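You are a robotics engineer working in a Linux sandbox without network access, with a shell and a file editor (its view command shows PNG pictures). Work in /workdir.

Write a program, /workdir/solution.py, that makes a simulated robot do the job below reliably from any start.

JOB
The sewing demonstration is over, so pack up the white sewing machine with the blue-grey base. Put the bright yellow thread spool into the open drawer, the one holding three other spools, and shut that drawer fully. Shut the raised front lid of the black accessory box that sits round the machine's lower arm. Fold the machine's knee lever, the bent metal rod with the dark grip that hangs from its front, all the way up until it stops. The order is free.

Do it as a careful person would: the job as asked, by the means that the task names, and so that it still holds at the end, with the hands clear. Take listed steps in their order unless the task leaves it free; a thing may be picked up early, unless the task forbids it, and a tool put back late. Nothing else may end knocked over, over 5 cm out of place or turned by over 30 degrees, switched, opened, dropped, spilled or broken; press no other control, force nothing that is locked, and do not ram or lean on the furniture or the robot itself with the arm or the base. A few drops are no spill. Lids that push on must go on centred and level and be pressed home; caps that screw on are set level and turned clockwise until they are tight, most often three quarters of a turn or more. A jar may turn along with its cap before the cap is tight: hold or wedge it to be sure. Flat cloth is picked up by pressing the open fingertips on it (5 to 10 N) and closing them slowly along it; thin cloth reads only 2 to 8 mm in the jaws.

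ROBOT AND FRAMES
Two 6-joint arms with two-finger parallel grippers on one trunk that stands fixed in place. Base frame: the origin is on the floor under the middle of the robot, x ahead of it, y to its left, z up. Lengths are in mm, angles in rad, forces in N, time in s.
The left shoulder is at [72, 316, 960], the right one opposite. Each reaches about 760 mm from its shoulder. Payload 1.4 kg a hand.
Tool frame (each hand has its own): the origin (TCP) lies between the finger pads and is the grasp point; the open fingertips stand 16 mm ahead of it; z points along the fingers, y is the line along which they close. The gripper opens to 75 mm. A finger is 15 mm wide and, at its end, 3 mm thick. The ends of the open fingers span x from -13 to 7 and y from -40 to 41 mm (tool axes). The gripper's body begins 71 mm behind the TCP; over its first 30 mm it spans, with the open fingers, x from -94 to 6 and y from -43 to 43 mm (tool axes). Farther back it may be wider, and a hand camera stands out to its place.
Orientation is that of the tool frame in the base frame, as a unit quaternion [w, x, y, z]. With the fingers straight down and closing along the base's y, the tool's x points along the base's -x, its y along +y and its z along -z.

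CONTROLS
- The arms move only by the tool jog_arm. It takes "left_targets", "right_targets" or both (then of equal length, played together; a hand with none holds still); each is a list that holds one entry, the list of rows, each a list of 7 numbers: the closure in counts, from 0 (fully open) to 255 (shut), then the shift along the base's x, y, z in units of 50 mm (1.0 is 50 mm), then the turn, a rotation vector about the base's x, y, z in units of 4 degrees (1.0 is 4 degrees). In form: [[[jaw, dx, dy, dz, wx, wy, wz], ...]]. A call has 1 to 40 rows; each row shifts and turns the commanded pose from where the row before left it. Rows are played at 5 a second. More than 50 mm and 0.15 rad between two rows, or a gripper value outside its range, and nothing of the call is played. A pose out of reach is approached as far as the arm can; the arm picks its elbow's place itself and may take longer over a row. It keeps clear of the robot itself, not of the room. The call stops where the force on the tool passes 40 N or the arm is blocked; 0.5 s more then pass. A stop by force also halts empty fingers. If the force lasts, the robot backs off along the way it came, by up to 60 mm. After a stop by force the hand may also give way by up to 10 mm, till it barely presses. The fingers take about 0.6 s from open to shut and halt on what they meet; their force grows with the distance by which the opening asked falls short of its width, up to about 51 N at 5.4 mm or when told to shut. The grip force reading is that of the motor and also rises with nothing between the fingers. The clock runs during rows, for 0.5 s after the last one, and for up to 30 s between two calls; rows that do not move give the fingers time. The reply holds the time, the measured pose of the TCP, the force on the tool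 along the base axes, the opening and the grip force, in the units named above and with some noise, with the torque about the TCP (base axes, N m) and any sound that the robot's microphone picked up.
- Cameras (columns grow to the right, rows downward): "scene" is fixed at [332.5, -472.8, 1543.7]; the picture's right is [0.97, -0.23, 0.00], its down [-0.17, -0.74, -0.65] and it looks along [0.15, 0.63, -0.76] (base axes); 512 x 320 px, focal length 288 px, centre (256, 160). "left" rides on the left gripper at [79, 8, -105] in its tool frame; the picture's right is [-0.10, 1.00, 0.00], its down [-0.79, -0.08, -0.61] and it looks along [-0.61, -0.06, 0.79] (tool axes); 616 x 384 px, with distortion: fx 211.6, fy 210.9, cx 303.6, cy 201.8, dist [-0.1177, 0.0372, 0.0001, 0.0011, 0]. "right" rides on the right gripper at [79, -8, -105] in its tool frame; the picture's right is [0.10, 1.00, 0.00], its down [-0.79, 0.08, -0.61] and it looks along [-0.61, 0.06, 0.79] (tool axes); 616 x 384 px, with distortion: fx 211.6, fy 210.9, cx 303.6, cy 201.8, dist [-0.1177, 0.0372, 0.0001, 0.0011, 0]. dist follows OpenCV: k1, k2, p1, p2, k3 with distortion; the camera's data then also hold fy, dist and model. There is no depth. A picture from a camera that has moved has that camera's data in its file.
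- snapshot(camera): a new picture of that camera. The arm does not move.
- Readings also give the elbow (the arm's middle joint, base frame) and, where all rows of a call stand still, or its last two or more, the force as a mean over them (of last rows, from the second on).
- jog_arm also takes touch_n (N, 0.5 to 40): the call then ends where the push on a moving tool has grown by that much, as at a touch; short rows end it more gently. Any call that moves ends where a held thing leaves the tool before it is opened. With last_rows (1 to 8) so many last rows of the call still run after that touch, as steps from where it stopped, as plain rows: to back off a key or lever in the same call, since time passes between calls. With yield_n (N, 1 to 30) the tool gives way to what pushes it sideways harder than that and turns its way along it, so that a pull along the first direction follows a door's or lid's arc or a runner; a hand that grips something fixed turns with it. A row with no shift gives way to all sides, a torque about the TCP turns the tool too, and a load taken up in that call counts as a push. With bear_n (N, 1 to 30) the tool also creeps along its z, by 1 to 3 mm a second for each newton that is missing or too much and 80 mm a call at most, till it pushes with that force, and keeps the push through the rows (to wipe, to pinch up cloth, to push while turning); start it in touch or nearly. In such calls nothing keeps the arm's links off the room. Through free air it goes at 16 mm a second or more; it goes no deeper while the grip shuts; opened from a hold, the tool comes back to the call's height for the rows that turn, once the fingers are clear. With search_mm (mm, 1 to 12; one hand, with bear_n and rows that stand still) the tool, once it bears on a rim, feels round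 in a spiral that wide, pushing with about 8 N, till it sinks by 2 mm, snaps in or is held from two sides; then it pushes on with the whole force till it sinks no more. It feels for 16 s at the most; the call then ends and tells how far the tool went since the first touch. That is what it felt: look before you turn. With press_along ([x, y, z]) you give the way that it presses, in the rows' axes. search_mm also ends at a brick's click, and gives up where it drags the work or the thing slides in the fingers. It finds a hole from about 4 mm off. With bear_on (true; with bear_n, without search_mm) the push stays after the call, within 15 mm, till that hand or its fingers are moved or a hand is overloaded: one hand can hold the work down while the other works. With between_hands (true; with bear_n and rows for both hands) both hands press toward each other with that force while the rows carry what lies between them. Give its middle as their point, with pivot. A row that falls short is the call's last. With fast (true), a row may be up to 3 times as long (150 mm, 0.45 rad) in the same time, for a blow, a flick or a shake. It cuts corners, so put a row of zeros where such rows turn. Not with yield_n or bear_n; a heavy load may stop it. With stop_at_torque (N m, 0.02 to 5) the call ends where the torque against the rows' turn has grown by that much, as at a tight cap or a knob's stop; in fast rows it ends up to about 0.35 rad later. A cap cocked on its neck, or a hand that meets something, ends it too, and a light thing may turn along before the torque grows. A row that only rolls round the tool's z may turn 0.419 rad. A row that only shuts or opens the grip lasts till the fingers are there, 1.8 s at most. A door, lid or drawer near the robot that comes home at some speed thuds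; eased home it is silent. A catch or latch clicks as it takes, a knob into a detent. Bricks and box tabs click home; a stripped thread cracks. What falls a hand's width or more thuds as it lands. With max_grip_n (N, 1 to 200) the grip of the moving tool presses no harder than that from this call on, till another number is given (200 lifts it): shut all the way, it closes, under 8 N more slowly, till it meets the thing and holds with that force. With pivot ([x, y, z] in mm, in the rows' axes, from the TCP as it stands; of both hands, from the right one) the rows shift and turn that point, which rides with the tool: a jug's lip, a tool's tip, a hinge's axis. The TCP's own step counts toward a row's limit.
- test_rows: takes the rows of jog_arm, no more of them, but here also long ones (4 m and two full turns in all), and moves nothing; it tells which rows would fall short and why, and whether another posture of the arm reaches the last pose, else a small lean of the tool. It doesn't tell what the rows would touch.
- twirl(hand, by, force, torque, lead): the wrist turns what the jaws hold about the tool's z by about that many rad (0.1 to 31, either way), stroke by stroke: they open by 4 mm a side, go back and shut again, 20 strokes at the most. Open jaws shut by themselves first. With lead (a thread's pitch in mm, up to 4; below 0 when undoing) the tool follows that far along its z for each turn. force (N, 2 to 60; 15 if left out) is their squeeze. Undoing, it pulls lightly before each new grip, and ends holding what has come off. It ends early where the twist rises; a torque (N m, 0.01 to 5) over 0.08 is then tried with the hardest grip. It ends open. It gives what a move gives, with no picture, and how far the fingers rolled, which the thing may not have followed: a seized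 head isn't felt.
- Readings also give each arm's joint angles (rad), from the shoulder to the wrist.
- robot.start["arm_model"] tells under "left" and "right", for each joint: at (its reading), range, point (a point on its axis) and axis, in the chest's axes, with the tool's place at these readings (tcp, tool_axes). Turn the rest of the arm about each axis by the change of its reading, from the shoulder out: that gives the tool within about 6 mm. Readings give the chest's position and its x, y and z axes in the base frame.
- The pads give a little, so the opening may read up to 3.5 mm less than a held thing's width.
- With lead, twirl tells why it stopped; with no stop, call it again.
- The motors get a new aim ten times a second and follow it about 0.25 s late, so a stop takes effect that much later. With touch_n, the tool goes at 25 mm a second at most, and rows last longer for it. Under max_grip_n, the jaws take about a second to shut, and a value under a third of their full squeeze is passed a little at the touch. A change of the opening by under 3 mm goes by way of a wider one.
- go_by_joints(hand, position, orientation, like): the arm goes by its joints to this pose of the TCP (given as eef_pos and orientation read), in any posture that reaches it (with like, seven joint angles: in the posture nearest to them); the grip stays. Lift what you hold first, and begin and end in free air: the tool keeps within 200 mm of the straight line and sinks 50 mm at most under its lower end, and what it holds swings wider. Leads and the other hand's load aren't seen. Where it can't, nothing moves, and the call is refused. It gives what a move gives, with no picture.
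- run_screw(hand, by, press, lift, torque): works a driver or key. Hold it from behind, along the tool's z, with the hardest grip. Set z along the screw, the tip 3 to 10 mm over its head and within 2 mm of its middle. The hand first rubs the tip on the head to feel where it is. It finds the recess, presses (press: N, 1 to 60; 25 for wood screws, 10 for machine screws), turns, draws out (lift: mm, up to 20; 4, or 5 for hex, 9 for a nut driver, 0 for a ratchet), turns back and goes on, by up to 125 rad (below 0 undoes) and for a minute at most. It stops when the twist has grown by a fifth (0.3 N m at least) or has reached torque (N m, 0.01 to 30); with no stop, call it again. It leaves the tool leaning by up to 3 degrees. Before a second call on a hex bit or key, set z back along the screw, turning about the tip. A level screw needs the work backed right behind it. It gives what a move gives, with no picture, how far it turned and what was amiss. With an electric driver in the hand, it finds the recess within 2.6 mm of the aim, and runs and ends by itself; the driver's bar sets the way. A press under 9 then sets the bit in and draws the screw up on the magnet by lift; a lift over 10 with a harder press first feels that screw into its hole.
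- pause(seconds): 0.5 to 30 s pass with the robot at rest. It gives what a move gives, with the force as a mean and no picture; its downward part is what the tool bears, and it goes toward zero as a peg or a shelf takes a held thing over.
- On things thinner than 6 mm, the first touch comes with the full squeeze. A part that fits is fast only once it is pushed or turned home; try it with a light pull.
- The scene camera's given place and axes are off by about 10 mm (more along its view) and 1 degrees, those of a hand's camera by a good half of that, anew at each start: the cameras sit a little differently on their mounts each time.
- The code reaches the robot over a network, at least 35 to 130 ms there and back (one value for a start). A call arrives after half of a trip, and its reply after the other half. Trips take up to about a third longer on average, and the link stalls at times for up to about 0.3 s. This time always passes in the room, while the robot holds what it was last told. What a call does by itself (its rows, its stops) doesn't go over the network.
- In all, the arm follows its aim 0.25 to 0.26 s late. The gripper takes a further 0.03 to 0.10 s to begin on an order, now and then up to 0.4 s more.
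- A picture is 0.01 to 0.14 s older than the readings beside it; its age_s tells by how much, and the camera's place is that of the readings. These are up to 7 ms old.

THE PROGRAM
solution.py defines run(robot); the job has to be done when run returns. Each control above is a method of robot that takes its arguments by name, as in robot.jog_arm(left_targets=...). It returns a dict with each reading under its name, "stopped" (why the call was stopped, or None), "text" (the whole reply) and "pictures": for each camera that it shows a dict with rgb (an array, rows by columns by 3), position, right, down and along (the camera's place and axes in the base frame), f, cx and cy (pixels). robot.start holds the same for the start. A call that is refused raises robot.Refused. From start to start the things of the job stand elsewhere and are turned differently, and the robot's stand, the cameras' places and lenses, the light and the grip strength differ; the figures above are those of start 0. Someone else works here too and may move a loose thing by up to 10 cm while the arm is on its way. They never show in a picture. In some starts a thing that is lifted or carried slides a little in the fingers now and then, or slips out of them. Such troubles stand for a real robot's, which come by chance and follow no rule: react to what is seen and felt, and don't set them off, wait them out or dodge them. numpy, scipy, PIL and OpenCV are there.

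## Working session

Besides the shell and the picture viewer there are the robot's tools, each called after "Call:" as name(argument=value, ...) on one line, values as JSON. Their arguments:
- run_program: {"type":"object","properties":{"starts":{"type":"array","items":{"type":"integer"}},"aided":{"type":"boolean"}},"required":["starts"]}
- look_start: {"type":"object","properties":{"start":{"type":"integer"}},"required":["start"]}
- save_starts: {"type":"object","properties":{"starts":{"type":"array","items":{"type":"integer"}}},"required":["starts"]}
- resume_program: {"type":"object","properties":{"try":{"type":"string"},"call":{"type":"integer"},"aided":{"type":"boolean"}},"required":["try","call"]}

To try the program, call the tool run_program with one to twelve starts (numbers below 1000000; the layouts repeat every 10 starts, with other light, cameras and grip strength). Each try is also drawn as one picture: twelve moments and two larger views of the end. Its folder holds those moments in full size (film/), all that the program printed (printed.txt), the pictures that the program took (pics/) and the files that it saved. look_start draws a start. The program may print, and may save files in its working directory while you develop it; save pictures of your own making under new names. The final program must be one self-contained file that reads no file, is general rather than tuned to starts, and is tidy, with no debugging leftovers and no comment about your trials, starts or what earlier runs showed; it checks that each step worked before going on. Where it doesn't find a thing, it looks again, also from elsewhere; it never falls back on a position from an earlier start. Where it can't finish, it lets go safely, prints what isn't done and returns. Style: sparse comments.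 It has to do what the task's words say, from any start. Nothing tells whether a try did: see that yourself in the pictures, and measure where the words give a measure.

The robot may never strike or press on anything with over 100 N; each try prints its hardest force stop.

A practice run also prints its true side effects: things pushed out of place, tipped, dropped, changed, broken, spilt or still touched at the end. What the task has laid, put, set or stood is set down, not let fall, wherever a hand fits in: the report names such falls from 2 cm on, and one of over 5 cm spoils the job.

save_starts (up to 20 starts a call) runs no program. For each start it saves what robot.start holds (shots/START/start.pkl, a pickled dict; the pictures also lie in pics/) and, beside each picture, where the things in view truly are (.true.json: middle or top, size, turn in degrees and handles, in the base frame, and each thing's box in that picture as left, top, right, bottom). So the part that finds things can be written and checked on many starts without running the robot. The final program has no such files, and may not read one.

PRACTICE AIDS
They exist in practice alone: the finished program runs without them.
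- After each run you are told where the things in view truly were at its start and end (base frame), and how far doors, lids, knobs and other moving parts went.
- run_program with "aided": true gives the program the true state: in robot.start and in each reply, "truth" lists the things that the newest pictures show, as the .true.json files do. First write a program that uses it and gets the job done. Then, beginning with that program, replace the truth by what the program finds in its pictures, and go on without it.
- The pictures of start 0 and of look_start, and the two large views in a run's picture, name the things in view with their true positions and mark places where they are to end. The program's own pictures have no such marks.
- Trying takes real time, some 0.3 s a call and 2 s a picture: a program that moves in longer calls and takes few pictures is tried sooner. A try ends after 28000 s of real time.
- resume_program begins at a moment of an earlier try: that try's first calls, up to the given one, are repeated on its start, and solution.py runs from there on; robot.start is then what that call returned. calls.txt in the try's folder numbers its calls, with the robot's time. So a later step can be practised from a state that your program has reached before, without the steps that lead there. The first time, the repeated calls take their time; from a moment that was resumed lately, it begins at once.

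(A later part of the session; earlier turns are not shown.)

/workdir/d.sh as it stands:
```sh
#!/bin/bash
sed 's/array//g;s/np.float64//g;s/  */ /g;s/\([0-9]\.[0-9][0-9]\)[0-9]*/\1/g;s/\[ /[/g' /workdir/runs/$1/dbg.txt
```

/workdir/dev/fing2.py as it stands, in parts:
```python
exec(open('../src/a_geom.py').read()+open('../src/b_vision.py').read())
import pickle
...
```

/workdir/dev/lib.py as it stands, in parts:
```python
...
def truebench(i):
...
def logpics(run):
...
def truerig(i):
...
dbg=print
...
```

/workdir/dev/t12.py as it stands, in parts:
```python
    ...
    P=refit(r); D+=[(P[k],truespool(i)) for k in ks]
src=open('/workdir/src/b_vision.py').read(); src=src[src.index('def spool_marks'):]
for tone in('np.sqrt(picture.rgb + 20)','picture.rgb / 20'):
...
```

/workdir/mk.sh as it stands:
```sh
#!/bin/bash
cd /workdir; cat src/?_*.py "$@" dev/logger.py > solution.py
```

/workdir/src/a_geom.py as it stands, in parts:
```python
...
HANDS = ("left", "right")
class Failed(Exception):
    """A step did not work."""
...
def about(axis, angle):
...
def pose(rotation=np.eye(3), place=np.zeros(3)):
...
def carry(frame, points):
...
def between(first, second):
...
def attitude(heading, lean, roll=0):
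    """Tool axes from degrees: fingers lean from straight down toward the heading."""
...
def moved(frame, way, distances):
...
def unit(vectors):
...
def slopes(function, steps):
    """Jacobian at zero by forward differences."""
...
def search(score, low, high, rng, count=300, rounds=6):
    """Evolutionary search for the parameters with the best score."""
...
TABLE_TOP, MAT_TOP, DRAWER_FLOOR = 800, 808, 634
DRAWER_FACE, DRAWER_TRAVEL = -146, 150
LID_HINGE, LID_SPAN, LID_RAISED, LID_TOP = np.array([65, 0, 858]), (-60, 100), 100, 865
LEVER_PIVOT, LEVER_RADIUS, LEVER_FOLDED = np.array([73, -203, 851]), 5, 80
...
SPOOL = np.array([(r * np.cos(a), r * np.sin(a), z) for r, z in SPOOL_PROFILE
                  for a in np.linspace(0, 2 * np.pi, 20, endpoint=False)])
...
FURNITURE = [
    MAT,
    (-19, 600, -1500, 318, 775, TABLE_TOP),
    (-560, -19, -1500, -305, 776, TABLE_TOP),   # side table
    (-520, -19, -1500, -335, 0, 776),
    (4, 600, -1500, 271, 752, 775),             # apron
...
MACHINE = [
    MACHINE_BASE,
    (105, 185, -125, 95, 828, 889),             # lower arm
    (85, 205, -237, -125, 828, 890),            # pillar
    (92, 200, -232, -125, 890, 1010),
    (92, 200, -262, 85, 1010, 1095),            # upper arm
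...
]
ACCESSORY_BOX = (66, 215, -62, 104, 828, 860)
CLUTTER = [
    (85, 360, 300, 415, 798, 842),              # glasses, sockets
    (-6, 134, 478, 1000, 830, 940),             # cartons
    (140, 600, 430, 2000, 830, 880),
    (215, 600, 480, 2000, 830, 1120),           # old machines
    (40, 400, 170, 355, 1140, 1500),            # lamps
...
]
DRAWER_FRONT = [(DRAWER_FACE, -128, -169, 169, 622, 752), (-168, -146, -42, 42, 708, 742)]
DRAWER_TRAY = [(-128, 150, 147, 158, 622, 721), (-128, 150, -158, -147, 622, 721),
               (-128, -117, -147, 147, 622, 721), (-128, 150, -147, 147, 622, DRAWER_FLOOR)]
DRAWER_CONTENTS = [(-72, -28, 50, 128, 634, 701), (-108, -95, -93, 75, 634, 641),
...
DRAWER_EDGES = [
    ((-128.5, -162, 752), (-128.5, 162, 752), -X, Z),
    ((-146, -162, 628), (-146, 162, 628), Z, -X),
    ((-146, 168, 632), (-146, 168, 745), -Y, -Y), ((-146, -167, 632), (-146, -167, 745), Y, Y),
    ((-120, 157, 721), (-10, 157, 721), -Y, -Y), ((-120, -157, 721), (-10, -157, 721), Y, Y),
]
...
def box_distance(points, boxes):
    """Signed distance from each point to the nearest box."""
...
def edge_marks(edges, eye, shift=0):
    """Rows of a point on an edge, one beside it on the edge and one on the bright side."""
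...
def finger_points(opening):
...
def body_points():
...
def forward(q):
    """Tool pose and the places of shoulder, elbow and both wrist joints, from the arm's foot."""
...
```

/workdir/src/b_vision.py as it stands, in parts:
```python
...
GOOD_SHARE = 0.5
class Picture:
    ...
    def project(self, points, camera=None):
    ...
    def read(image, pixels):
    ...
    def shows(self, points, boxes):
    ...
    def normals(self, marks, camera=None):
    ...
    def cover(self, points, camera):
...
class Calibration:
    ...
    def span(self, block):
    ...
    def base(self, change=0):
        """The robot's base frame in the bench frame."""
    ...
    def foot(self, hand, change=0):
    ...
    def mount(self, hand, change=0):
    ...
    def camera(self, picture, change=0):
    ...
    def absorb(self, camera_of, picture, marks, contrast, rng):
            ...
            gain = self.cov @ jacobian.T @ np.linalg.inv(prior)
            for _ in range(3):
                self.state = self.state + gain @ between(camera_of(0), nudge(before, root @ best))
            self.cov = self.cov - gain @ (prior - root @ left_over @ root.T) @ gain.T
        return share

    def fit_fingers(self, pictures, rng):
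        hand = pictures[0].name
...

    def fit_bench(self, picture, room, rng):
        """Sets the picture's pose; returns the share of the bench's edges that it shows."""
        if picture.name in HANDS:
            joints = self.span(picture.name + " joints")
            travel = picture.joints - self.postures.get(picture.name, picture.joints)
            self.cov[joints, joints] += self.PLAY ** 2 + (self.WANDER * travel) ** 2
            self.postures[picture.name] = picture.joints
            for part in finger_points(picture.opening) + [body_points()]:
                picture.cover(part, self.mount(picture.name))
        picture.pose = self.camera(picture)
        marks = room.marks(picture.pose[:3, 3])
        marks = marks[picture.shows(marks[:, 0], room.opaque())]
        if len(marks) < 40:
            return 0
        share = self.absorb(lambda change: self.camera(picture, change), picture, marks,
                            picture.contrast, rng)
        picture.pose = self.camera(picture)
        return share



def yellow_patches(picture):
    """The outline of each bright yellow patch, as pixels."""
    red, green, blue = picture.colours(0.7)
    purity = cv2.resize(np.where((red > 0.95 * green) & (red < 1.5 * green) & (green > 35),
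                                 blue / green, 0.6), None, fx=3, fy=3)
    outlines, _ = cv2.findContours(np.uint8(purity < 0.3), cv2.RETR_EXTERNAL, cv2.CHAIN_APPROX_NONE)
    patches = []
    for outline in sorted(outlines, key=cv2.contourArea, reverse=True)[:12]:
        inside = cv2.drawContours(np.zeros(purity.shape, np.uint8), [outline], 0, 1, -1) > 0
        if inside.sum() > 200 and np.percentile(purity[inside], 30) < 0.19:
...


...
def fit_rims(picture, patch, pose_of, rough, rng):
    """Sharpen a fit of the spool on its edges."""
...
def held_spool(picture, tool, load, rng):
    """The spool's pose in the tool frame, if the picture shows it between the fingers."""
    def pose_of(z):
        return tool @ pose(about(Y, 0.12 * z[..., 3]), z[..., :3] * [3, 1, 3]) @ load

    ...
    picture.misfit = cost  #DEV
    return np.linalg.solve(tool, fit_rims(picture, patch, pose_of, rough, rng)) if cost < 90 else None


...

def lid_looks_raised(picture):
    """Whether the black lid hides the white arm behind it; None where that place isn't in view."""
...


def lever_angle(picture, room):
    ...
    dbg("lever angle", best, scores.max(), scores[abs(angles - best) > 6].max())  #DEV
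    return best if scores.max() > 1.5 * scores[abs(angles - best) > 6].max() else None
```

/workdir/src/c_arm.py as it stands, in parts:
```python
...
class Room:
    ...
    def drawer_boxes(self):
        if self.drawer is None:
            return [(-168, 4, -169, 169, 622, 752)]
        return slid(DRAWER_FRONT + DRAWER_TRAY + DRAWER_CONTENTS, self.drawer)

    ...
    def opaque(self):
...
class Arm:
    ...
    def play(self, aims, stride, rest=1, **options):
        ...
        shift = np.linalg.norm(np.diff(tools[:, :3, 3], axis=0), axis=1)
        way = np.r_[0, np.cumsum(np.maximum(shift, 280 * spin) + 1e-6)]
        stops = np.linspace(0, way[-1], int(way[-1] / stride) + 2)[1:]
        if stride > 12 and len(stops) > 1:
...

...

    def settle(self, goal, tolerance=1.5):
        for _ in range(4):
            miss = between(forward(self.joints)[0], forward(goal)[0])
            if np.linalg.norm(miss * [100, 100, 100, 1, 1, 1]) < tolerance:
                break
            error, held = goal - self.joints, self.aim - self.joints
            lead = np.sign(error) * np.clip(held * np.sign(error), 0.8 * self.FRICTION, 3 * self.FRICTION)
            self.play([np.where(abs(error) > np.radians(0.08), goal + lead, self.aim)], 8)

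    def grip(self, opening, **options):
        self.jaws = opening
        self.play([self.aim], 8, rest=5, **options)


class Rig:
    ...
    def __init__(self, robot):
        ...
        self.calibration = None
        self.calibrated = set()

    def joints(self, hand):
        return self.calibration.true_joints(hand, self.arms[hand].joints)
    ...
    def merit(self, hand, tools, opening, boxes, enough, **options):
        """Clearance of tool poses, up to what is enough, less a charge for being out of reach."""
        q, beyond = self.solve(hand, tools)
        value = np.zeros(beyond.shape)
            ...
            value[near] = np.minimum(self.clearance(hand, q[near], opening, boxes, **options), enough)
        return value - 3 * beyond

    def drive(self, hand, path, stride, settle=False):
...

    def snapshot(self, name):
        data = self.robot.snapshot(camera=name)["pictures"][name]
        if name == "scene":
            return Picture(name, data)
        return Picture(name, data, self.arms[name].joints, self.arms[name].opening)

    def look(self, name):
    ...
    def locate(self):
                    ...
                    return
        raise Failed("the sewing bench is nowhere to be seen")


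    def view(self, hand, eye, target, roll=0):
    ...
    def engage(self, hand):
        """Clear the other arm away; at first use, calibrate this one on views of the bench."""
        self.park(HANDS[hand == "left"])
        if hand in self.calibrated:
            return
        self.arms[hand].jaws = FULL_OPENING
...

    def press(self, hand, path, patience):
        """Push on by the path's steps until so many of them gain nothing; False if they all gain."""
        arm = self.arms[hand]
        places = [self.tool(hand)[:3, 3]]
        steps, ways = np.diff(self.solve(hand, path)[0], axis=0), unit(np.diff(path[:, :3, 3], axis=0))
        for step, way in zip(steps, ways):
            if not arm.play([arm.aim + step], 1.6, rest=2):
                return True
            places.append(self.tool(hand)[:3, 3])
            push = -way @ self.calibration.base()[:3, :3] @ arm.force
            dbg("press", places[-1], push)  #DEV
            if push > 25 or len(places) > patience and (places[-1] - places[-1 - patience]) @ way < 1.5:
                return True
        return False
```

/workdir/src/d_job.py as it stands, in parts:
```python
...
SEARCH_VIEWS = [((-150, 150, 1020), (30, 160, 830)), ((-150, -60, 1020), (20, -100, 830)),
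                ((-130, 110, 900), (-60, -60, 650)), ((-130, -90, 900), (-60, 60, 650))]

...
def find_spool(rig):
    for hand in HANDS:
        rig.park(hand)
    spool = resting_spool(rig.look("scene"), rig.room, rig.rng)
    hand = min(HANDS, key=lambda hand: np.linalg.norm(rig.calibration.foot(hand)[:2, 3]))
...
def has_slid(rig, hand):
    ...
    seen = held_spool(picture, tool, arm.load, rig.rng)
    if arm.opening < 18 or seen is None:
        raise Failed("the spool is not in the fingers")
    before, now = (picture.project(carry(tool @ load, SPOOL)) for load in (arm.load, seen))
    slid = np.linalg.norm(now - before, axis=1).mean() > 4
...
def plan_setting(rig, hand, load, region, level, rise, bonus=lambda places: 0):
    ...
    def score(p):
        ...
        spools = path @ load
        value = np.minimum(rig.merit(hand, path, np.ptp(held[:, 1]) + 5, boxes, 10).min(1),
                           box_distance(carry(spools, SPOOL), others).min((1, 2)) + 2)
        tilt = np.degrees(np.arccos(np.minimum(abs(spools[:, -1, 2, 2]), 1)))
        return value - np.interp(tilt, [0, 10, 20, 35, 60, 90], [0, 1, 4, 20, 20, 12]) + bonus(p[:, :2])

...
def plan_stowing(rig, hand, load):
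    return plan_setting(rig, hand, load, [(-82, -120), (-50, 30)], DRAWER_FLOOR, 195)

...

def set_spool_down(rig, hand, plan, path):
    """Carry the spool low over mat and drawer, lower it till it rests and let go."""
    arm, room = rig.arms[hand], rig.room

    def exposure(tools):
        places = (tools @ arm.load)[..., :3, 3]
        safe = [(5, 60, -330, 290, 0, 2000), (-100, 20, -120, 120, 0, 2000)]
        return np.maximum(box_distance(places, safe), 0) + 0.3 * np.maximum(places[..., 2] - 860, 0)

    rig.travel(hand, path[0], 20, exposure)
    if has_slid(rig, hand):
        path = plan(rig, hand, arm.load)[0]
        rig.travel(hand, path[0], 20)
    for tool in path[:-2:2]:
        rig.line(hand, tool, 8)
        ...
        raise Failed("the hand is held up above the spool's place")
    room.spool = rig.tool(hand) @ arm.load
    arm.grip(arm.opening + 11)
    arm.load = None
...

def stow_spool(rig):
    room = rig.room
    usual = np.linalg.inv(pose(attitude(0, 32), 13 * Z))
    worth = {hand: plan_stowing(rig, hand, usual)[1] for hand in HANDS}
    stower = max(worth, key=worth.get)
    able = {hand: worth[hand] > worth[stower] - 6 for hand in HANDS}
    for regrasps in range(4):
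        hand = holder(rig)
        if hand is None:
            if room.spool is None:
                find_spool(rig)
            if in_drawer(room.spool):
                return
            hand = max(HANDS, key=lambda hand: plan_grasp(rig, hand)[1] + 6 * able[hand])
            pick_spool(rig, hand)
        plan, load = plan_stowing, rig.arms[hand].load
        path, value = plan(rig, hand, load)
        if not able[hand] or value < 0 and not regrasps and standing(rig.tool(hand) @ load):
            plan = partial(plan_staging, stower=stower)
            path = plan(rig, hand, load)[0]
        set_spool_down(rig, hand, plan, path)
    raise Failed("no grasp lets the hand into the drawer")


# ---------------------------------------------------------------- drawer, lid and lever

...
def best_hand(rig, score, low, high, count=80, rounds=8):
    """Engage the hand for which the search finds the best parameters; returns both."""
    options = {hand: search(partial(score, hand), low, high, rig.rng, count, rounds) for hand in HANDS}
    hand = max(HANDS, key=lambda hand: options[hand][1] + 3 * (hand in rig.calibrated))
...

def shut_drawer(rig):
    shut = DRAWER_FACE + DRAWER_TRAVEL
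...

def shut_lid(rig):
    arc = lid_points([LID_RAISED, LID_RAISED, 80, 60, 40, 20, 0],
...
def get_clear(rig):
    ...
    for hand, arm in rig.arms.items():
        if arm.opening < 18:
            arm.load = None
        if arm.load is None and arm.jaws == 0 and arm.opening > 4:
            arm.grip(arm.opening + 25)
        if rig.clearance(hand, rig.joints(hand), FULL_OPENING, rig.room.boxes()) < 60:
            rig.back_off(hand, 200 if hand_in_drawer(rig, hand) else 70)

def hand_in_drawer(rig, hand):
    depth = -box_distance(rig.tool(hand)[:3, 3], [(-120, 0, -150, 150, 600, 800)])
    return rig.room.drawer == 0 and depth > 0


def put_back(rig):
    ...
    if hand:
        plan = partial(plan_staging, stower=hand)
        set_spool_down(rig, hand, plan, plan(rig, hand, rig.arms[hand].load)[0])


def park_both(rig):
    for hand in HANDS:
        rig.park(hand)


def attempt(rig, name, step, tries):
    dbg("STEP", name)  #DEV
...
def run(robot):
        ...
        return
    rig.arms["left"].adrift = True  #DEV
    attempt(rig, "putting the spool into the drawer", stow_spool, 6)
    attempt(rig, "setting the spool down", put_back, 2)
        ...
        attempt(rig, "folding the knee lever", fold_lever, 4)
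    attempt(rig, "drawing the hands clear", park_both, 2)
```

View /workdir/v/a.png

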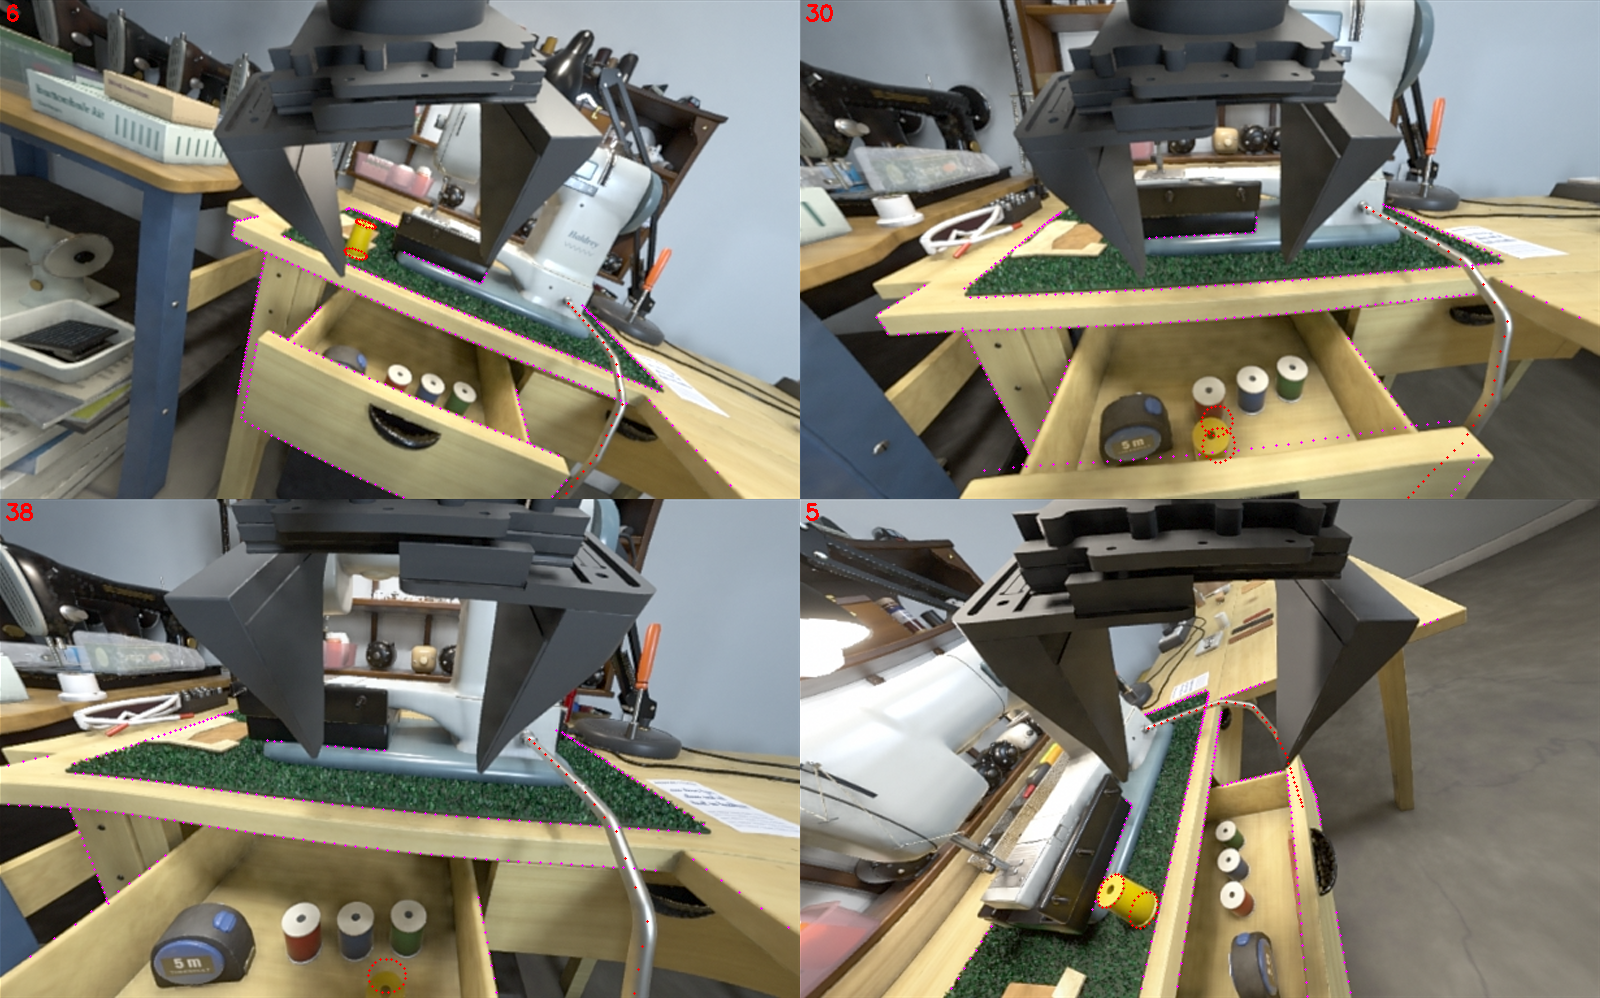

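```bash
cd /workdir/dev; cat > t19.py <<'E'
from lib import *
for i,hand in ((5,'right'),(2,'left'),(4,'left')):
    rig=truerig(i); rig.room.drawer=-float(sys.argv[1]); print('layout',i,rig.calibration.foot(hand)[:3,3])
    for lean,h in ((28,13),(40,13),(52,12),(64,10),(78,8)):
        load=np.linalg.inv(pose(attitude(0,lean),h*Z)); print(lean,end=' ')
        s=rig.room.drawer
        plan_setting(rig,hand,load,[(25+s,-120),(85+s,120)],DRAWER_FLOOR,195)
        if lean<45: print(lean,end=' front '); plan_setting(rig,hand,load,[(-82+s,-120),(-30+s,30)],DRAWER_FLOOR,195)
E
time python t19.py 110 | sed 's/\([0-9]\.[0-9]\)[0-9]*/\1/g;s/  */ /g'
```

```text
layout 5 [-660.1 -80.9 919.3]
28 setting right [-85. 39.4 58.7 28.8 -7.4 -0.2] 9.6 tilt 3.6
28 front setting right [-169.1 -92.8 -85.4 28. 0. -0.2] 9.9 tilt 0.0
40 setting right [-73.9 -29.6 32.6 46.4 2. -0.2] 9.3 tilt 6.4
40 front setting right [-175.3 -64.6 94.5 40. -0. -0.1] 9.9 tilt 0.0
52 setting right [-62.4 -34.9 25.2 52. 0. 0. ] 9.9 tilt 0.0
64 setting right [-47.4 -17.1 11.4 56.2 -0.5 -0.1] 9.2 tilt 7.8
78 setting right [-60.8 11.9 22.1 56.3 -1.2 -0. ] 4.1 tilt 21.7
layout 2 [-609.9 269. 919.3]
28 setting left [-82.3 70.8 -79.7 28. -0. -0.1] 9.9 tilt 0.0
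28 front setting left [-174.6 -75. -94.9 28. -0. -0.1] 9.9 tilt 0.0
40 setting left [-79.4 67.1 -77.2 39.5 0.6 -0.3] 9.9 tilt 0.6
40 front setting left [-165.5 -113.8 -79.8 39. -2.5 -0.2] 9.8 tilt 1.8
52 setting left [-64.9 25.6 30.8 52. 0. 0. ] 9.9 tilt 0.0
64 setting left [-65.5 32.8 33.7 56.2 0.3 -0.2] 9.2 tilt 7.7
78 setting left [-57.5 -46.7 -22.4 56.3 1.1 -0.1] 4.1 tilt 21.7
layout 4 [-215.5 538.8 918.9]
28 setting left [ -84.9 87.5 -106.5 28. -0. -0.2] 9.9 tilt 0.0
28 front setting left [-174.4 -24. -107.1 28. 0.1 -0.2] 9.9 tilt 0.0
40 setting left [-84.3 68.8 -97.2 40. -0. -0.2] 9.9 tilt 0.0
40 front setting left [-171.1 -70.8 -121.7 40. 0. -0.1] 9.9 tilt 0.0
52 setting left [-52.3 -11.7 -11.4 52.5 -1.7 -0.2] 9.8 tilt 1.4
64 setting left [-67.6 -51.6 -31.2 56.2 -5. -0. ] 9.1 tilt 8.8
78 setting left [-48.8 0.5 -6.8 56.2 -2.4 -0.2] 3.9 tilt 21.8
real	0m34.412s
user	0m34.362s
sys	0m0.244s
```

```bash
cd /workdir/dev; python - <<'E'
from lib import *
for run,h,ns in (('008_start5','right',range(212,217)),('008_start2','left',range(171,178)),('008_start4','right',range(75,82))):
  st,log=pickle.load(open('/workdir/runs/'+run+'/log.pkl','rb')); L=[e for e in log if e[0]!='note']; B=truebench(int(run[-1]))
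  for n in ns:
    e=L[n-1]
    if e[0]=='jog_arm' and h+'_targets' in e[1]: r=e[2]; print(run,n,(np.array(e[1][h+'_targets'][0])[:,1:4].sum(0)*50)@B[:3,:3],carry(np.linalg.inv(B),np.array([r[h+'_eef_pos']]))[0],np.array(r.get(h+'_mean force',r[h+'_wrist_force']))@B[:3,:3],r.get('heard'),np.degrees(r[h+'_joint angles'][3]).round())
E
```

```text
008_start5 212 [186.3   3.9   2.4] [-25.9 101.5 682. ] [-6.4 -2.   4.8] None 68.0
008_start5 213 [14.1  0.2  0.3] [-11.7 101.4 681.6] [-8.4 -2.   4.7] thud 62.0
008_start5 214 [ 3. -0.  0.] [-11.5 101.7 681.1] [-19.7  -4.6  10.3] None 61.0
008_start5 215 [ 3. -0.  0.] [-11.3 101.5 680.1] [-36.4  -8.   19.1] None 60.0
008_start5 216 [-131.     2.     3.8] [-144.2  100.4  674.3] [ 1.4  0.4 -3.2] None 105.0
008_start2 171 [182.4  -7.   -1.7] [-23.3  54.  665.8] [-5.5  1.5  4.3] None 77.0
008_start2 172 [14.1 -0.5  0. ] [ -9.   53.4 665.9] [-7.1  1.7  4.9] thud 71.0
008_start2 173 [ 3. -0. -0.] [ -8.   53.1 665.3] [-14.2   4.4   8.5] None 71.0
008_start2 174 [ 3. -0. -0.] [ -7.5  51.2 663.1] [-19.1   5.4  11.1] None 69.0
008_start2 175 [ 3. -0. -0.] [ -7.4  50.3 661.6] [-22.4   6.4  12.3] None 69.0
008_start2 176 [ 3. -0. -0.] [ -7.5  49.  659.8] [-25.    7.1  14.3] None 68.0
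008_start2 177 [-144.    -0.4    8.2] [-141.    59.   661.6] [ 2.4 -1.3 -3.7] None 108.0
008_start4 76 [185.8  -7.2   2.8] [-29.5 -85.9 684.2] [-6.9  1.8  4.2] None 74.0
008_start4 77 [14.  -0.4  0.2] [-16.3 -86.4 684. ] [-7.4  2.1  4.2] None 68.0
008_start4 78 [ 3. -0. -0.] [-14.8 -86.5 683.7] [-16.5   4.7   9.3] None 67.0
008_start4 79 [ 3. -0.  0.] [-14.8 -87.7 682.3] [-22.5   6.   12.6] None 67.0
008_start4 80 [ 3. -0.  0.] [-14.5 -89.4 679.9] [-25.5   6.5  13.6] None 65.0
008_start4 81 [-141.    -1.5    6.4] [-147.4  -83.6  679.3] [ 1.6 -1.5 -2.5] None 107.0
```

```bash
cd /workdir && cp -r src dev/src_v008 && python - <<'E'
def edit(path, pairs):
    s=open(path).read()
    for a,b in pairs:
        assert s.count(a)==1,(path,a,s.count(a))
        s=s.replace(a,b)
    open(path,'w').write(s)
open('dev/ed.py','w').write('''def edit(path, pairs):
    s=open(path).read()
    for a,b in pairs:
        assert s.count(a)==1,(path,a,s.count(a))
        s=s.replace(a,b)
    open(path,'w').write(s)
def swap(path,start,end,new):
    s=open(path).read(); assert s.count(start)==1,(start,s.count(start)); i=s.index(start); j=s.index(end,i+1) if end else len(s)
    open(path,'w').write(s[:i]+new+s[j:])
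''')
exec(open('dev/ed.py').read())
edit('src/a_geom.py',[
("DRAWER_FACE, DRAWER_TRAVEL = -146, 150\n","DRAWER_FACE, DRAWER_RIM = -146, 752\nDRAWER_OUT, DRAWER_ROOMY, DRAWER_SHUT = -120, -105, 150     # from where it is found\n"),
("""DRAWER_FRONT = [(DRAWER_FACE, -128, -169, 169, 622, 752),""","""DRAWER_FRONT = [(DRAWER_FACE, -128, -169, 169, 622, DRAWER_RIM),"""),
("""(-128, 150, 147, 158, 622, 721), (-128, 150, -158, -147, 622, 721),
               (-128, -117, -147, 147, 622, 721), (-128, 150, -147, 147, 622, DRAWER_FLOOR)]""",
"""(-128, 220, 147, 158, 622, 721), (-128, 220, -158, -147, 622, 721),
               (-128, -117, -147, 147, 622, 721), (-128, 220, -147, 147, 622, DRAWER_FLOOR)]"""),
])
swap('src/b_vision.py','    def fit_bench(self','def yellow_patches','''    def fit_bench(self, picture, room, rng):
        """Sets the picture's pose; returns the share of the bench's edges that it shows."""
        name = picture.name
        loose = self.span(name + " joints" if name in HANDS else name)
        if name in HANDS:
            travel = picture.joints - self.postures.get(name, picture.joints)
            self.cov[loose, loose] += self.PLAY ** 2 + (self.WANDER * travel) ** 2
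            self.postures[name] = picture.joints
            for part in finger_points(picture.opening) + [body_points()]:
                picture.cover(part, self.mount(name))
        picture.pose = self.camera(picture)
        marks = room.marks(picture.pose[:3, 3])
        marks = marks[picture.shows(marks[:, 0], room.opaque())]
        if len(marks) < 40:
            return 0
        fit = partial(self.absorb, partial(self.camera, picture), picture, marks, picture.contrast, rng)
        share = fit()
        if share < GOOD_SHARE and name in HANDS:
            known = self.state, self.cov.copy()
            self.cov[loose, loose] += (self.SPREADS["joints"] / 2) ** 2
            wider = fit()
            if wider > GOOD_SHARE + 0.15:
                share = wider
            else:
                self.state, self.cov = known
        picture.pose = self.camera(picture)
        return share


''')
edit('src/b_vision.py',[
('''def lid_looks_raised(''','''def drawer_shift(picture):
    """The shift at which the drawer's edges show best, or None where they hardly show."""
    shifts, scores = np.arange(DRAWER_OUT - 5.0, DRAWER_SHUT + 6), []
    for shift in shifts:
        marks = edge_marks(DRAWER_EDGES[:4], picture.pose[:3, 3], shift)
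        shown = picture.shows(marks[:, 0], FURNITURE)
        contrast = picture.contrast(picture.project(marks[:, 0]), picture.normals(marks))
        scores.append(contrast @ shown / (shown.sum() + 20))
    dbg("drawer shift", shifts[np.argmax(scores)], max(scores), np.max(np.array(scores)[abs(shifts - shifts[np.argmax(scores)]) > 12]))  #DEV
    return shifts[np.argmax(scores)] if max(scores) > 0.2 else None


def lid_looks_raised('''),
('''    return best if scores.max() > 1.5 * scores[abs(angles - best) > 6].max() else None''',
'''    clear = scores.max() > 1.5 * scores[abs(angles - best) > 6].max()
    return best if clear or abs(best - room.lever) < 2 else None'''),
])
edit('src/c_arm.py',[
("return [(-168, 4, -169, 169, 622, 752)]","return [(-168 + DRAWER_OUT, 4, -169, 169, 622, DRAWER_RIM)]"),
("        way = np.r_[0, np.cumsum(np.maximum(shift, 280 * spin) + 1e-6)]\n",
 "        bend = abs(np.diff(fine, axis=0)).max(1)\n        way = np.r_[0, np.cumsum(np.max([shift, 280 * spin, 240 * bend], 0) + 1e-6)]\n"),
("""            error, held = goal - self.joints, self.aim - self.joints
""","""            error, held = telling @ (goal - self.joints), telling @ (self.aim - self.joints)
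"""),
("""    def settle(self, goal, tolerance=1.5):
        for _ in range(4):
            miss = between(forward(self.joints)[0], forward(goal)[0])
            if np.linalg.norm(miss * [100, 100, 100, 1, 1, 1]) < tolerance:
                break
""","""    def settle(self, goal, tolerance=1.5):
        \"\"\"Close in on the goal, leaving out joint errors that hardly move the tool.\"\"\"
        def miss(change):
            return between(forward(goal)[0], forward(goal + change)[0]) * [100, 100, 100, 1, 1, 1]

        motion = slopes(miss, [1e-4] * 6)
        telling = np.linalg.solve(motion.T @ motion + 15 ** 2 * np.eye(6), motion.T @ motion)
        for _ in range(4):
            if np.linalg.norm(miss(self.joints - goal)) < tolerance:
                break
"""),
("""    def grip(self, opening""","""    def come_to_rest(self):
        for _ in range(4):
            before = self.joints
            self.take(self.robot.pause(seconds=0.6))
            if abs(self.joints - before).max() < 0.003:
                break

    def grip(self, opening"""),
("""        data = self.robot.snapshot(camera=name)["pictures"][name]
        if name == "scene":
            return Picture(name, data)
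        return Picture(name, data, self.arms[name].joints, self.arms[name].opening)
""","""        arm = self.arms.get(name)
        if arm:
            arm.come_to_rest()
        data = self.robot.snapshot(camera=name)["pictures"][name]
        return Picture(name, data, arm.joints, arm.opening) if arm else Picture(name, data)
"""),
("""        raise Failed("the sewing bench is nowhere to be seen")

""","""        raise Failed("the sewing bench is nowhere to be seen")
"""),
])
E
cd dev; cat > t20.py <<'E'
from lib import *
for c in (21,25,30,36,50,80):
    goal=np.radians([0,70,c,40,90,0])
    m=slopes(lambda ch: between(forward(goal)[0],forward(goal+ch)[0])*[100,100,100,1,1,1],[1e-4]*6); print(c,np.linalg.svd(m)[1])
for run in ('008_start2','008_start4','008_start5','007_start0'):
    for k,p in enumerate(logpics('/workdir/runs/'+run)):
        if k>2 and p.share>.6 and p.pose[2,3]>900 and p.pose[0,3]<-150:
            print(run[-1],k,p.name[0],p.pose[:3,3].round(),p.d['room']['drawer'],end=' '); drawer_shift(p)
E
python t20.py | sed 's/\([0-9]\.[0-9][0-9]\)[0-9]*/\1/g;s/  */ /g;s/drawer shift/->/'
```

```text
21 [804.7 697.7 198.3 105.2 77.6 5.3]
25 [796.7 687.6 204.6 106. 78.2 8. ]
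30 [785.9 672.5 212.4 107. 78.8 11.2]
36 [771.8 650.7 221.4 108.4 79.6 14.7]
50 [734.4 586.6 240.6 112.2 81.3 22.3]
80 [642.5 405.7 263.7 124.9 84.8 36. ]
2 3 s [-195. -605. 1507.] 0.0 -> -1.0 0.47 0.19
2 4 l [-323. 181. 1069.] 0.0 -> 0.0 0.48 0.28
2 5 l [-249. 78. 1087.] 0.0 -> -1.0 0.34 0.18
2 6 l [-355. 49. 969.] 0.0 -> 0.0 0.49 0.19
2 7 l [-227. 113. 1022.] 0.0 -> 0.0 0.39 0.19
2 9 s [-195. -602. 1507.] 0.0 -> -1.0 0.47 0.19
2 11 s [-195. -602. 1508.] 0.0 -> -1.0 0.47 0.19
2 22 l [-167. 259. 939.] 0.0 -> 80.0 0.11 0.05
2 26 l [-233. 19. 922.] 0.0 -> 0.0 0.41 0.16
2 27 l [-230. 20. 928.] 0.0 -> 0.0 0.40 0.17
2 30 l [-229. 22. 954.] 0.0 -> -5.0 0.37 0.12
2 35 r [-305. -182. 1072.] 150 -> 149.0 0.40 0.11
2 36 r [-255. -111. 1067.] 150 -> 150.0 0.37 0.13
2 37 r [-335. -43. 972.] 150 -> 151.0 0.49 0.15
2 38 r [-237. -151. 1005.] 150 -> 151.0 0.39 0.12
2 39 r [-276. -26. 1006.] 150 -> 149.0 0.51 0.16
4 3 s [-313. -468. 1571.] 0.0 -> 0.0 0.43 0.22
4 4 l [-295. 175. 1064.] 0.0 -> 0.0 0.51 0.22
4 5 l [-197. 142. 1044.] 0.0 -> 0.0 0.35 0.21
4 6 l [-318. 59. 957.] 0.0 -> 0.0 0.41 0.21
4 7 l [-170. 112. 1015.] 0.0 -> 0.0 0.45 0.16
4 17 r [-289. -153. 1057.] 0.0 -> 0.0 0.45 0.17
4 18 r [-193. -18. 1090.] 0.0 -> 0.0 0.41 0.22
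4 19 r [-311. -29. 950.] 0.0 -> 0.0 0.52 0.18
4 20 r [-220. -62. 974.] 0.0 -> 0.0 0.37 0.16
4 25 r [-226. -4. 1017.] 150 -> 150.0 0.49 0.17
5 3 s [-273. -373. 1647.] 0.0 -> 0.0 0.44 0.17
5 4 r [-283. -170. 1061.] 0.0 -> 0.0 0.41 0.14
5 5 r [-214. -41. 1089.] 0.0 -> 0.0 0.30 0.18
5 6 r [-300. -90. 954.] 0.0 -> 0.0 0.55 0.16
5 7 r [-207. -163. 1002.] 0.0 -> 0.0 0.27 0.17
5 14 r [-150. -80. 903.] 0.0 -> 145.0 0.00 0.0
5 24 r [-241. -82. 902.] 0.0 -> 0.0 0.28 0.12
5 25 r [-236. -83. 907.] 0.0 -> 0.0 0.25 0.15
5 35 r [-196. -92. 906.] 0.0 -> -1.0 0.13 0.05
5 38 r [-198. -91. 933.] 0.0 -> 9.0 0.05 0.05
5 43 r [-230. -55. 1012.] 150 -> 149.0 0.52 0.17
0 3 s [-616. -340. 1547.] 0.0 -> 0.0 0.56 0.29
0 4 l [-317. 157. 1062.] 0.0 -> 0.0 0.52 0.29
0 5 l [-220. 55. 1073.] 0.0 -> -1.0 0.34 0.14
0 6 l [-342. 29. 968.] 0.0 -> -1.0 0.56 0.20
0 7 l [-183. 80. 1022.] 0.0 -> 0.0 0.47 0.20
0 27 l [-232. -5. 1049.] 150 -> 149.0 0.02 0.00
0 28 s [-617. -341. 1545.] 150 -> 149.0 0.40 0.12
```

```bash
cd /workdir && python - <<'E'
exec(open('dev/ed.py').read())
edit('src/c_arm.py',[
("15 ** 2 * np.eye(6)","12 ** 2 * np.eye(6)"),
("""        \"\"\"Clearance of tool poses, up to what is enough, less a charge for being out of reach.\"\"\"
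""","""        \"\"\"Clearance of tool poses, up to what is enough, less charges for straining the reach.\"\"\"
"""),
("        return value - 3 * beyond\n","        return value - 3 * beyond - 8 * np.maximum(0.6 - q[..., 2], 0)\n"),
("        self.calibrated = set()\n","        self.calibrated = set()\n        self.engaged = None\n"),
("""        self.park(HANDS[hand == "left"])
        if hand in""","""        self.park(HANDS[hand == "left"])
        self.engaged = hand
        if hand in"""),
("""    def snapshot(self, name):""","""    def park_both(self):
        for hand in HANDS:
            self.park(hand)

    def snapshot(self, name):"""),
])
swap('src/c_arm.py','    def press(self',None,'''    def press(self, hand, path, patience):
        """Push on by the path's steps until the hand stalls or the force rises; False if neither."""
        arm = self.arms[hand]
        places, before = [self.tool(hand)[:3, 3]], arm.force
        steps, ways = np.diff(self.solve(hand, path)[0], axis=0), unit(np.diff(path[:, :3, 3], axis=0))
        for step, way in zip(steps, ways):
            if not arm.play([arm.aim + step], 1.1, rest=2):
                return True
            places.append(self.tool(hand)[:3, 3])
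            push = way @ self.calibration.base()[:3, :3] @ (before - arm.force)
            dbg("press", places[-1], push)  #DEV
            if push > 11 or len(places) > patience and (places[-1] - places[-1 - patience]) @ way < 1.5:
                return True
        return False
''')
edit('src/b_vision.py',[
("""    return np.linalg.solve(tool, fit_rims(picture, patch, pose_of, rough, rng)) if cost < 90 else None
""","""    return np.linalg.solve(tool, fit_rims(picture, patch, pose_of, rough, rng)) if cost < 25 else None
"""),
("if the picture shows it between the fingers.","if the picture shows it clearly between the fingers."),
("tool @ pose(about(Y, 0.12 * z[..., 3]), z[..., :3] * [3, 1, 3]) @ load","tool @ pose(about(Y, 0.12 * z[..., 3]), z[..., :3] * [4, 1, 4]) @ load"),
])
edit('src/d_job.py',[
("""                ((-130, 110, 900), (-60, -60, 650)), ((-130, -90, 900), (-60, 60, 650))]""",
"""                ((-200, 100, 920), (-90, -50, 650)), ((-200, -80, 920), (-90, 50, 650))]"""),
("""    for hand in HANDS:
        rig.park(hand)
    spool = resting""","""    rig.park_both()
    spool = resting"""),
("""    if arm.opening < 18 or seen is None:
        raise Failed("the spool is not in the fingers")
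""","""    if arm.opening < 18:
        raise Failed("the spool is not in the fingers")
    if seen is None:
        dbg("hold unseen", picture.misfit, arm.opening)  #DEV
        return False
"""),
("value = np.minimum(rig.merit(hand, path, np.ptp(held[:, 1]) + 5, boxes, 10).min(1),\n                           box_distance(carry(spools, SPOOL), others).min((1, 2)) + 2)",
 "value = np.minimum(rig.merit(hand, path, np.ptp(held[:, 1]) + 9, boxes, 14).min(1),\n                           box_distance(carry(spools, SPOOL), others).min((1, 2)))"),
("""    return plan_setting(rig, hand, load, [(-82, -120), (-50, 30)], DRAWER_FLOOR, 195)""",
"""    region = np.array([(25, -110), (75, 110)]) + [sight_drawer(rig), 0]
    return plan_setting(rig, hand, load, region, DRAWER_FLOOR, 195)"""),
("np.interp(tilt, [0, 10, 20, 35, 60, 90], [0, 1, 4, 20, 20, 12])","np.interp(tilt, [0, 10, 22, 32, 60, 90], [0, 1.5, 6, 22, 22, 11])"),
("(-100, 20, -120, 120, 0, 2000)]","(-85, 20, -120, 120, 0, 2000)]"),
("""def park_both(rig):
    for hand in HANDS:
        rig.park(hand)


""",""),
('"drawing the hands clear", park_both, 2','"drawing the hands clear", Rig.park_both, 2'),
("""    rig.arms["left"].adrift = True  #DEV
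""","""    attempt(rig, "making room in the drawer", draw_out_drawer, 3)
"""),
("""    options = {hand: search(partial""","""    rig.park_both()
    options = {hand: search(partial"""),
])
swap('src/d_job.py','    for tool in path[:-2:2]:','    room.spool = rig.tool(hand) @ arm.load','''    for tool in [*path[:-1], *moved(path[-1], Z, [12, -1])]:
        rig.line(hand, tool, 8)
        dbg("lower", tool[:3, 3], rig.tool(hand)[:3, 3] - tool[:3, 3], arm.force, arm.opening)  #DEV
        if arm.opening < 18:
            raise Failed("the spool is not in the fingers")
        if np.linalg.norm(between(rig.tool(hand), tool)) > 16:
            raise Failed("the hand is held up above the spool's place")
''')
swap('src/d_job.py','def stow_spool(rig):','# ---------------------------------------------------------------- drawer','''def stow_spool(rig):
    room = rig.room
    if not holder(rig):
        rig.park_both()
    usual = np.linalg.inv(pose(attitude(0, 50), 13 * Z))
    worth = {hand: plan_stowing(rig, hand, usual)[1] for hand in HANDS}
    stower = max(worth, key=worth.get)
    for _ in range(3):
        hand = holder(rig)
        if hand is None:
            if room.spool is None:
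                find_spool(rig)
            if in_drawer(room.spool):
                return
            hand = max(HANDS, key=lambda hand: plan_grasp(rig, hand)[1] + 8 * (worth[hand] > 5))
            pick_spool(rig, hand)
        set_spool_down(rig, hand, [plan_stowing, partial(plan_staging, stower=stower)])
        if in_drawer(room.spool):
            return
    raise Failed("no grasp lets the hand into the drawer")


''')
edit('src/d_job.py',[
('''def set_spool_down(rig, hand, plan, path):
    """Carry the spool low over mat and drawer, lower it till it rests and let go."""
    arm, room = rig.arms[hand], rig.room
''','''def set_spool_down(rig, hand, planners):
    """Carry the spool low over mat and drawer, lower it till it rests and let go."""
    arm, room = rig.arms[hand], rig.room

    def plan():
        for planner in planners:
            path, value = planner(rig, hand, arm.load)
            if value > 1:
                return path
        raise Failed("there is no room to set the spool down")
'''),
('''    rig.travel(hand, path[0], 20, exposure)
    if has_slid(rig, hand):
        path = plan(rig, hand, arm.load)[0]
        rig.travel(hand, path[0], 20)
''','''    for _ in range(3):
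        path = plan()
        rig.travel(hand, path[0], 20, exposure)
        if not has_slid(rig, hand):
            break
'''),
("arm.grip(arm.opening + 11)","arm.grip(arm.opening + 14)"),
('''        plan = partial(plan_staging, stower=hand)
        set_spool_down(rig, hand, plan, plan(rig, hand, rig.arms[hand].load)[0])
''','''        set_spool_down(rig, hand, [partial(plan_staging, stower=hand)])
'''),
('''    depth = -box_distance(rig.tool(hand)[:3, 3], [(-120, 0, -150, 150, 600, 800)])
    return rig.room.drawer == 0 and depth > 0
''','''    inside = (DRAWER_FACE + DRAWER_OUT, 0, -150, 150, 600, 800)
    return box_distance(rig.tool(hand)[:3, 3], [inside]) < 0
'''),
])
swap('src/d_job.py','def shut_drawer(rig):','def shut_lid','''def sight_drawer(rig):
    """The drawer's shift, measured anew if it has been moved."""
    for eye in ((-370, 0, 960), (-330, 70, 1030), (-330, -60, 900)):
        if rig.room.drawer is None:
            rig.view(rig.engaged, eye, (-90, 0, 730))
            rig.room.drawer = drawer_shift(rig.look(rig.engaged))
    if rig.room.drawer is None:
        raise Failed("the drawer's front is not to be seen")
    return rig.room.drawer


def draw_out_drawer(rig):
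    """Hook the fingertips behind the drawer's front and pull, so that the hand fits in."""
    shift = sight_drawer(rig)
    if shift < DRAWER_ROOMY + 12:
        return
    back, pull = DRAWER_FRONT[0][1] + shift, DRAWER_ROOMY - shift
    boxes = rig.room.boxes() + [(0, 60, -120, 260, MAT_TOP, 860)]

    def tools(p):
        places = np.outer(p[:, 0], Y)[:, None] + [(back + 36, 0, 800), (back + 40, 0, 722)]
        return fingertips_at(attitude(p[:, 1], p[:, 2])[:, None], places)

    def score(hand, p):
        value = rig.merit(hand, tools(p), 0, boxes, 12).min(1)
        value += rig.merit(hand, moved(tools(p)[:, 1], X, pull - 25), 0, FURNITURE, 20) - 20
        return value - 0.02 * abs(p[:, 0]) - 8 * abs(tools(p)[:, 0, 0, 2])

    hand, best = best_hand(rig, score, [-110, -100, 0], [40, 100, 45], 100, 10)
    above, hooked = tools(best)[0]
    rig.arms[hand].jaws = 0
    rig.travel(hand, above)
    rig.look(hand)
    rig.line(hand, above)
    rig.line(hand, hooked, 8)
    fingers = carry(hooked, np.vstack(finger_points(0)))
    slack = fingers[fingers[:, 2] < DRAWER_RIM + 3, 0].min() - back
    rig.room.drawer = None
    rig.line(hand, moved(hooked, X, pull - slack), 5, settle=False)
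    for tool in moved(np.stack([hooked, above]), X, pull):
        rig.line(hand, tool, 8, settle=False)
    if sight_drawer(rig) > DRAWER_ROOMY + 12:
        raise Failed("the drawer has not come far enough")


def shut_drawer(rig):
    face, shut = DRAWER_FACE + sight_drawer(rig), DRAWER_FACE + DRAWER_SHUT
    start = min(face - 45, shut - 120)
    boxes = FURNITURE + MACHINE + CLUTTER

    def tools(p, depths):
        places = np.pad(p[:, None, :2], ((0, 0), (0, 0), (1, 0))) + np.outer(depths, X)
        leans = p[:, 3:4] - p[:, 4:] * np.interp(depths, [start, shut - 60], [1, 0])
        return fingertips_at(attitude(p[:, 2:3], leans), places)

    def score(hand, p):
        value = rig.merit(hand, tools(p, np.linspace(start, shut, 5)), 0, boxes, 22).min(1)
        value -= rig.solve(hand, tools(p, [shut + 30]))[1][:, 0]
        return value - 0.02 * abs(p[:, 0]) - 0.1 * abs(p[:, 2]) - 0.1 * p[:, 4]

    hand, best = best_hand(rig, score, [-120, 655, -40, 70, 0], [120, 685, 40, 95, 15], 100, 10)
    clear, withdrawn, near = tools(best, [start, shut - 120, shut - 8])[0]
    rig.arms[hand].jaws = 0
    rig.travel(hand, clear)
    rig.look(hand)
    rig.room.drawer = None
    if in_drawer(rig.room.spool):
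        rig.room.spool = None
    rig.drive(hand, rig.solve(hand, tools(best, np.linspace(start, shut - 20, 20))[0])[0], 7)
    rig.line(hand, near, 2, settle=False)
    stalled = rig.press(hand, moved(near, X, np.arange(0, 60, 2)), 6)
    dbg("drawer gap", shut - reach(rig, hand, X))  #DEV
    rig.line(hand, withdrawn, 12, settle=False)
    gap = DRAWER_SHUT - sight_drawer(rig)
    if gap > 4 or not stalled:
        raise Failed(f"the drawer stands about {gap:.0f} mm open")


''')
E
sed -n '/^def get_clear/,$p' src/d_job.py | head -30
```

```text
def get_clear(rig):
    """After a failed step: let go of anything but the spool and draw the hands out of tight places."""
    for hand, arm in rig.arms.items():
        if arm.opening < 18:
            arm.load = None
        if arm.load is None and arm.jaws == 0 and arm.opening > 4:
            arm.grip(arm.opening + 25)
        if rig.clearance(hand, rig.joints(hand), FULL_OPENING, rig.room.boxes()) < 60:
            rig.back_off(hand, 200 if hand_in_drawer(rig, hand) else 70)


def hand_in_drawer(rig, hand):
    inside = (DRAWER_FACE + DRAWER_OUT, 0, -150, 150, 600, 800)
    return box_distance(rig.tool(hand)[:3, 3], [inside]) < 0


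def put_back(rig):
    hand = holder(rig)
    if hand:
        set_spool_down(rig, hand, [partial(plan_staging, stower=hand)])


def attempt(rig, name, step, tries):
    dbg("STEP", name)  #DEV
    for left in reversed(range(tries)):
        try:
            return step(rig)
        except (Failed, rig.robot.Refused) as error:
            dbg("FAILED", error)  #DEV
            if not left:
```

```bash
cd /workdir && python - <<'E'
exec(open('dev/ed.py').read())
edit('src/d_job.py',[("rig.room.boxes() + [(0, 60, -120, 260, MAT_TOP, 860)]","rig.room.boxes() + [SPOOL_ZONE]")])
edit('src/a_geom.py',[("ACCESSORY_BOX = (","SPOOL_ZONE = (-5, 63, -348, 252, MAT_TOP, 860)\nACCESSORY_BOX = (")])
E
./mk.sh; cat > s.sh <<'E'
#!/bin/bash
for r in runs/$1*; do r=${r#runs/}; echo == $r; cat runs/$r/printed.txt | head -20; ./d.sh $r | grep -v "look\|press\|STEP${2:+\|$2}" | cut -c1-170; done
E
chmod +x s.sh; python -m pyflakes solution.py 2>&1 | head
```

```text
python3.13: No module named pyflakes
```

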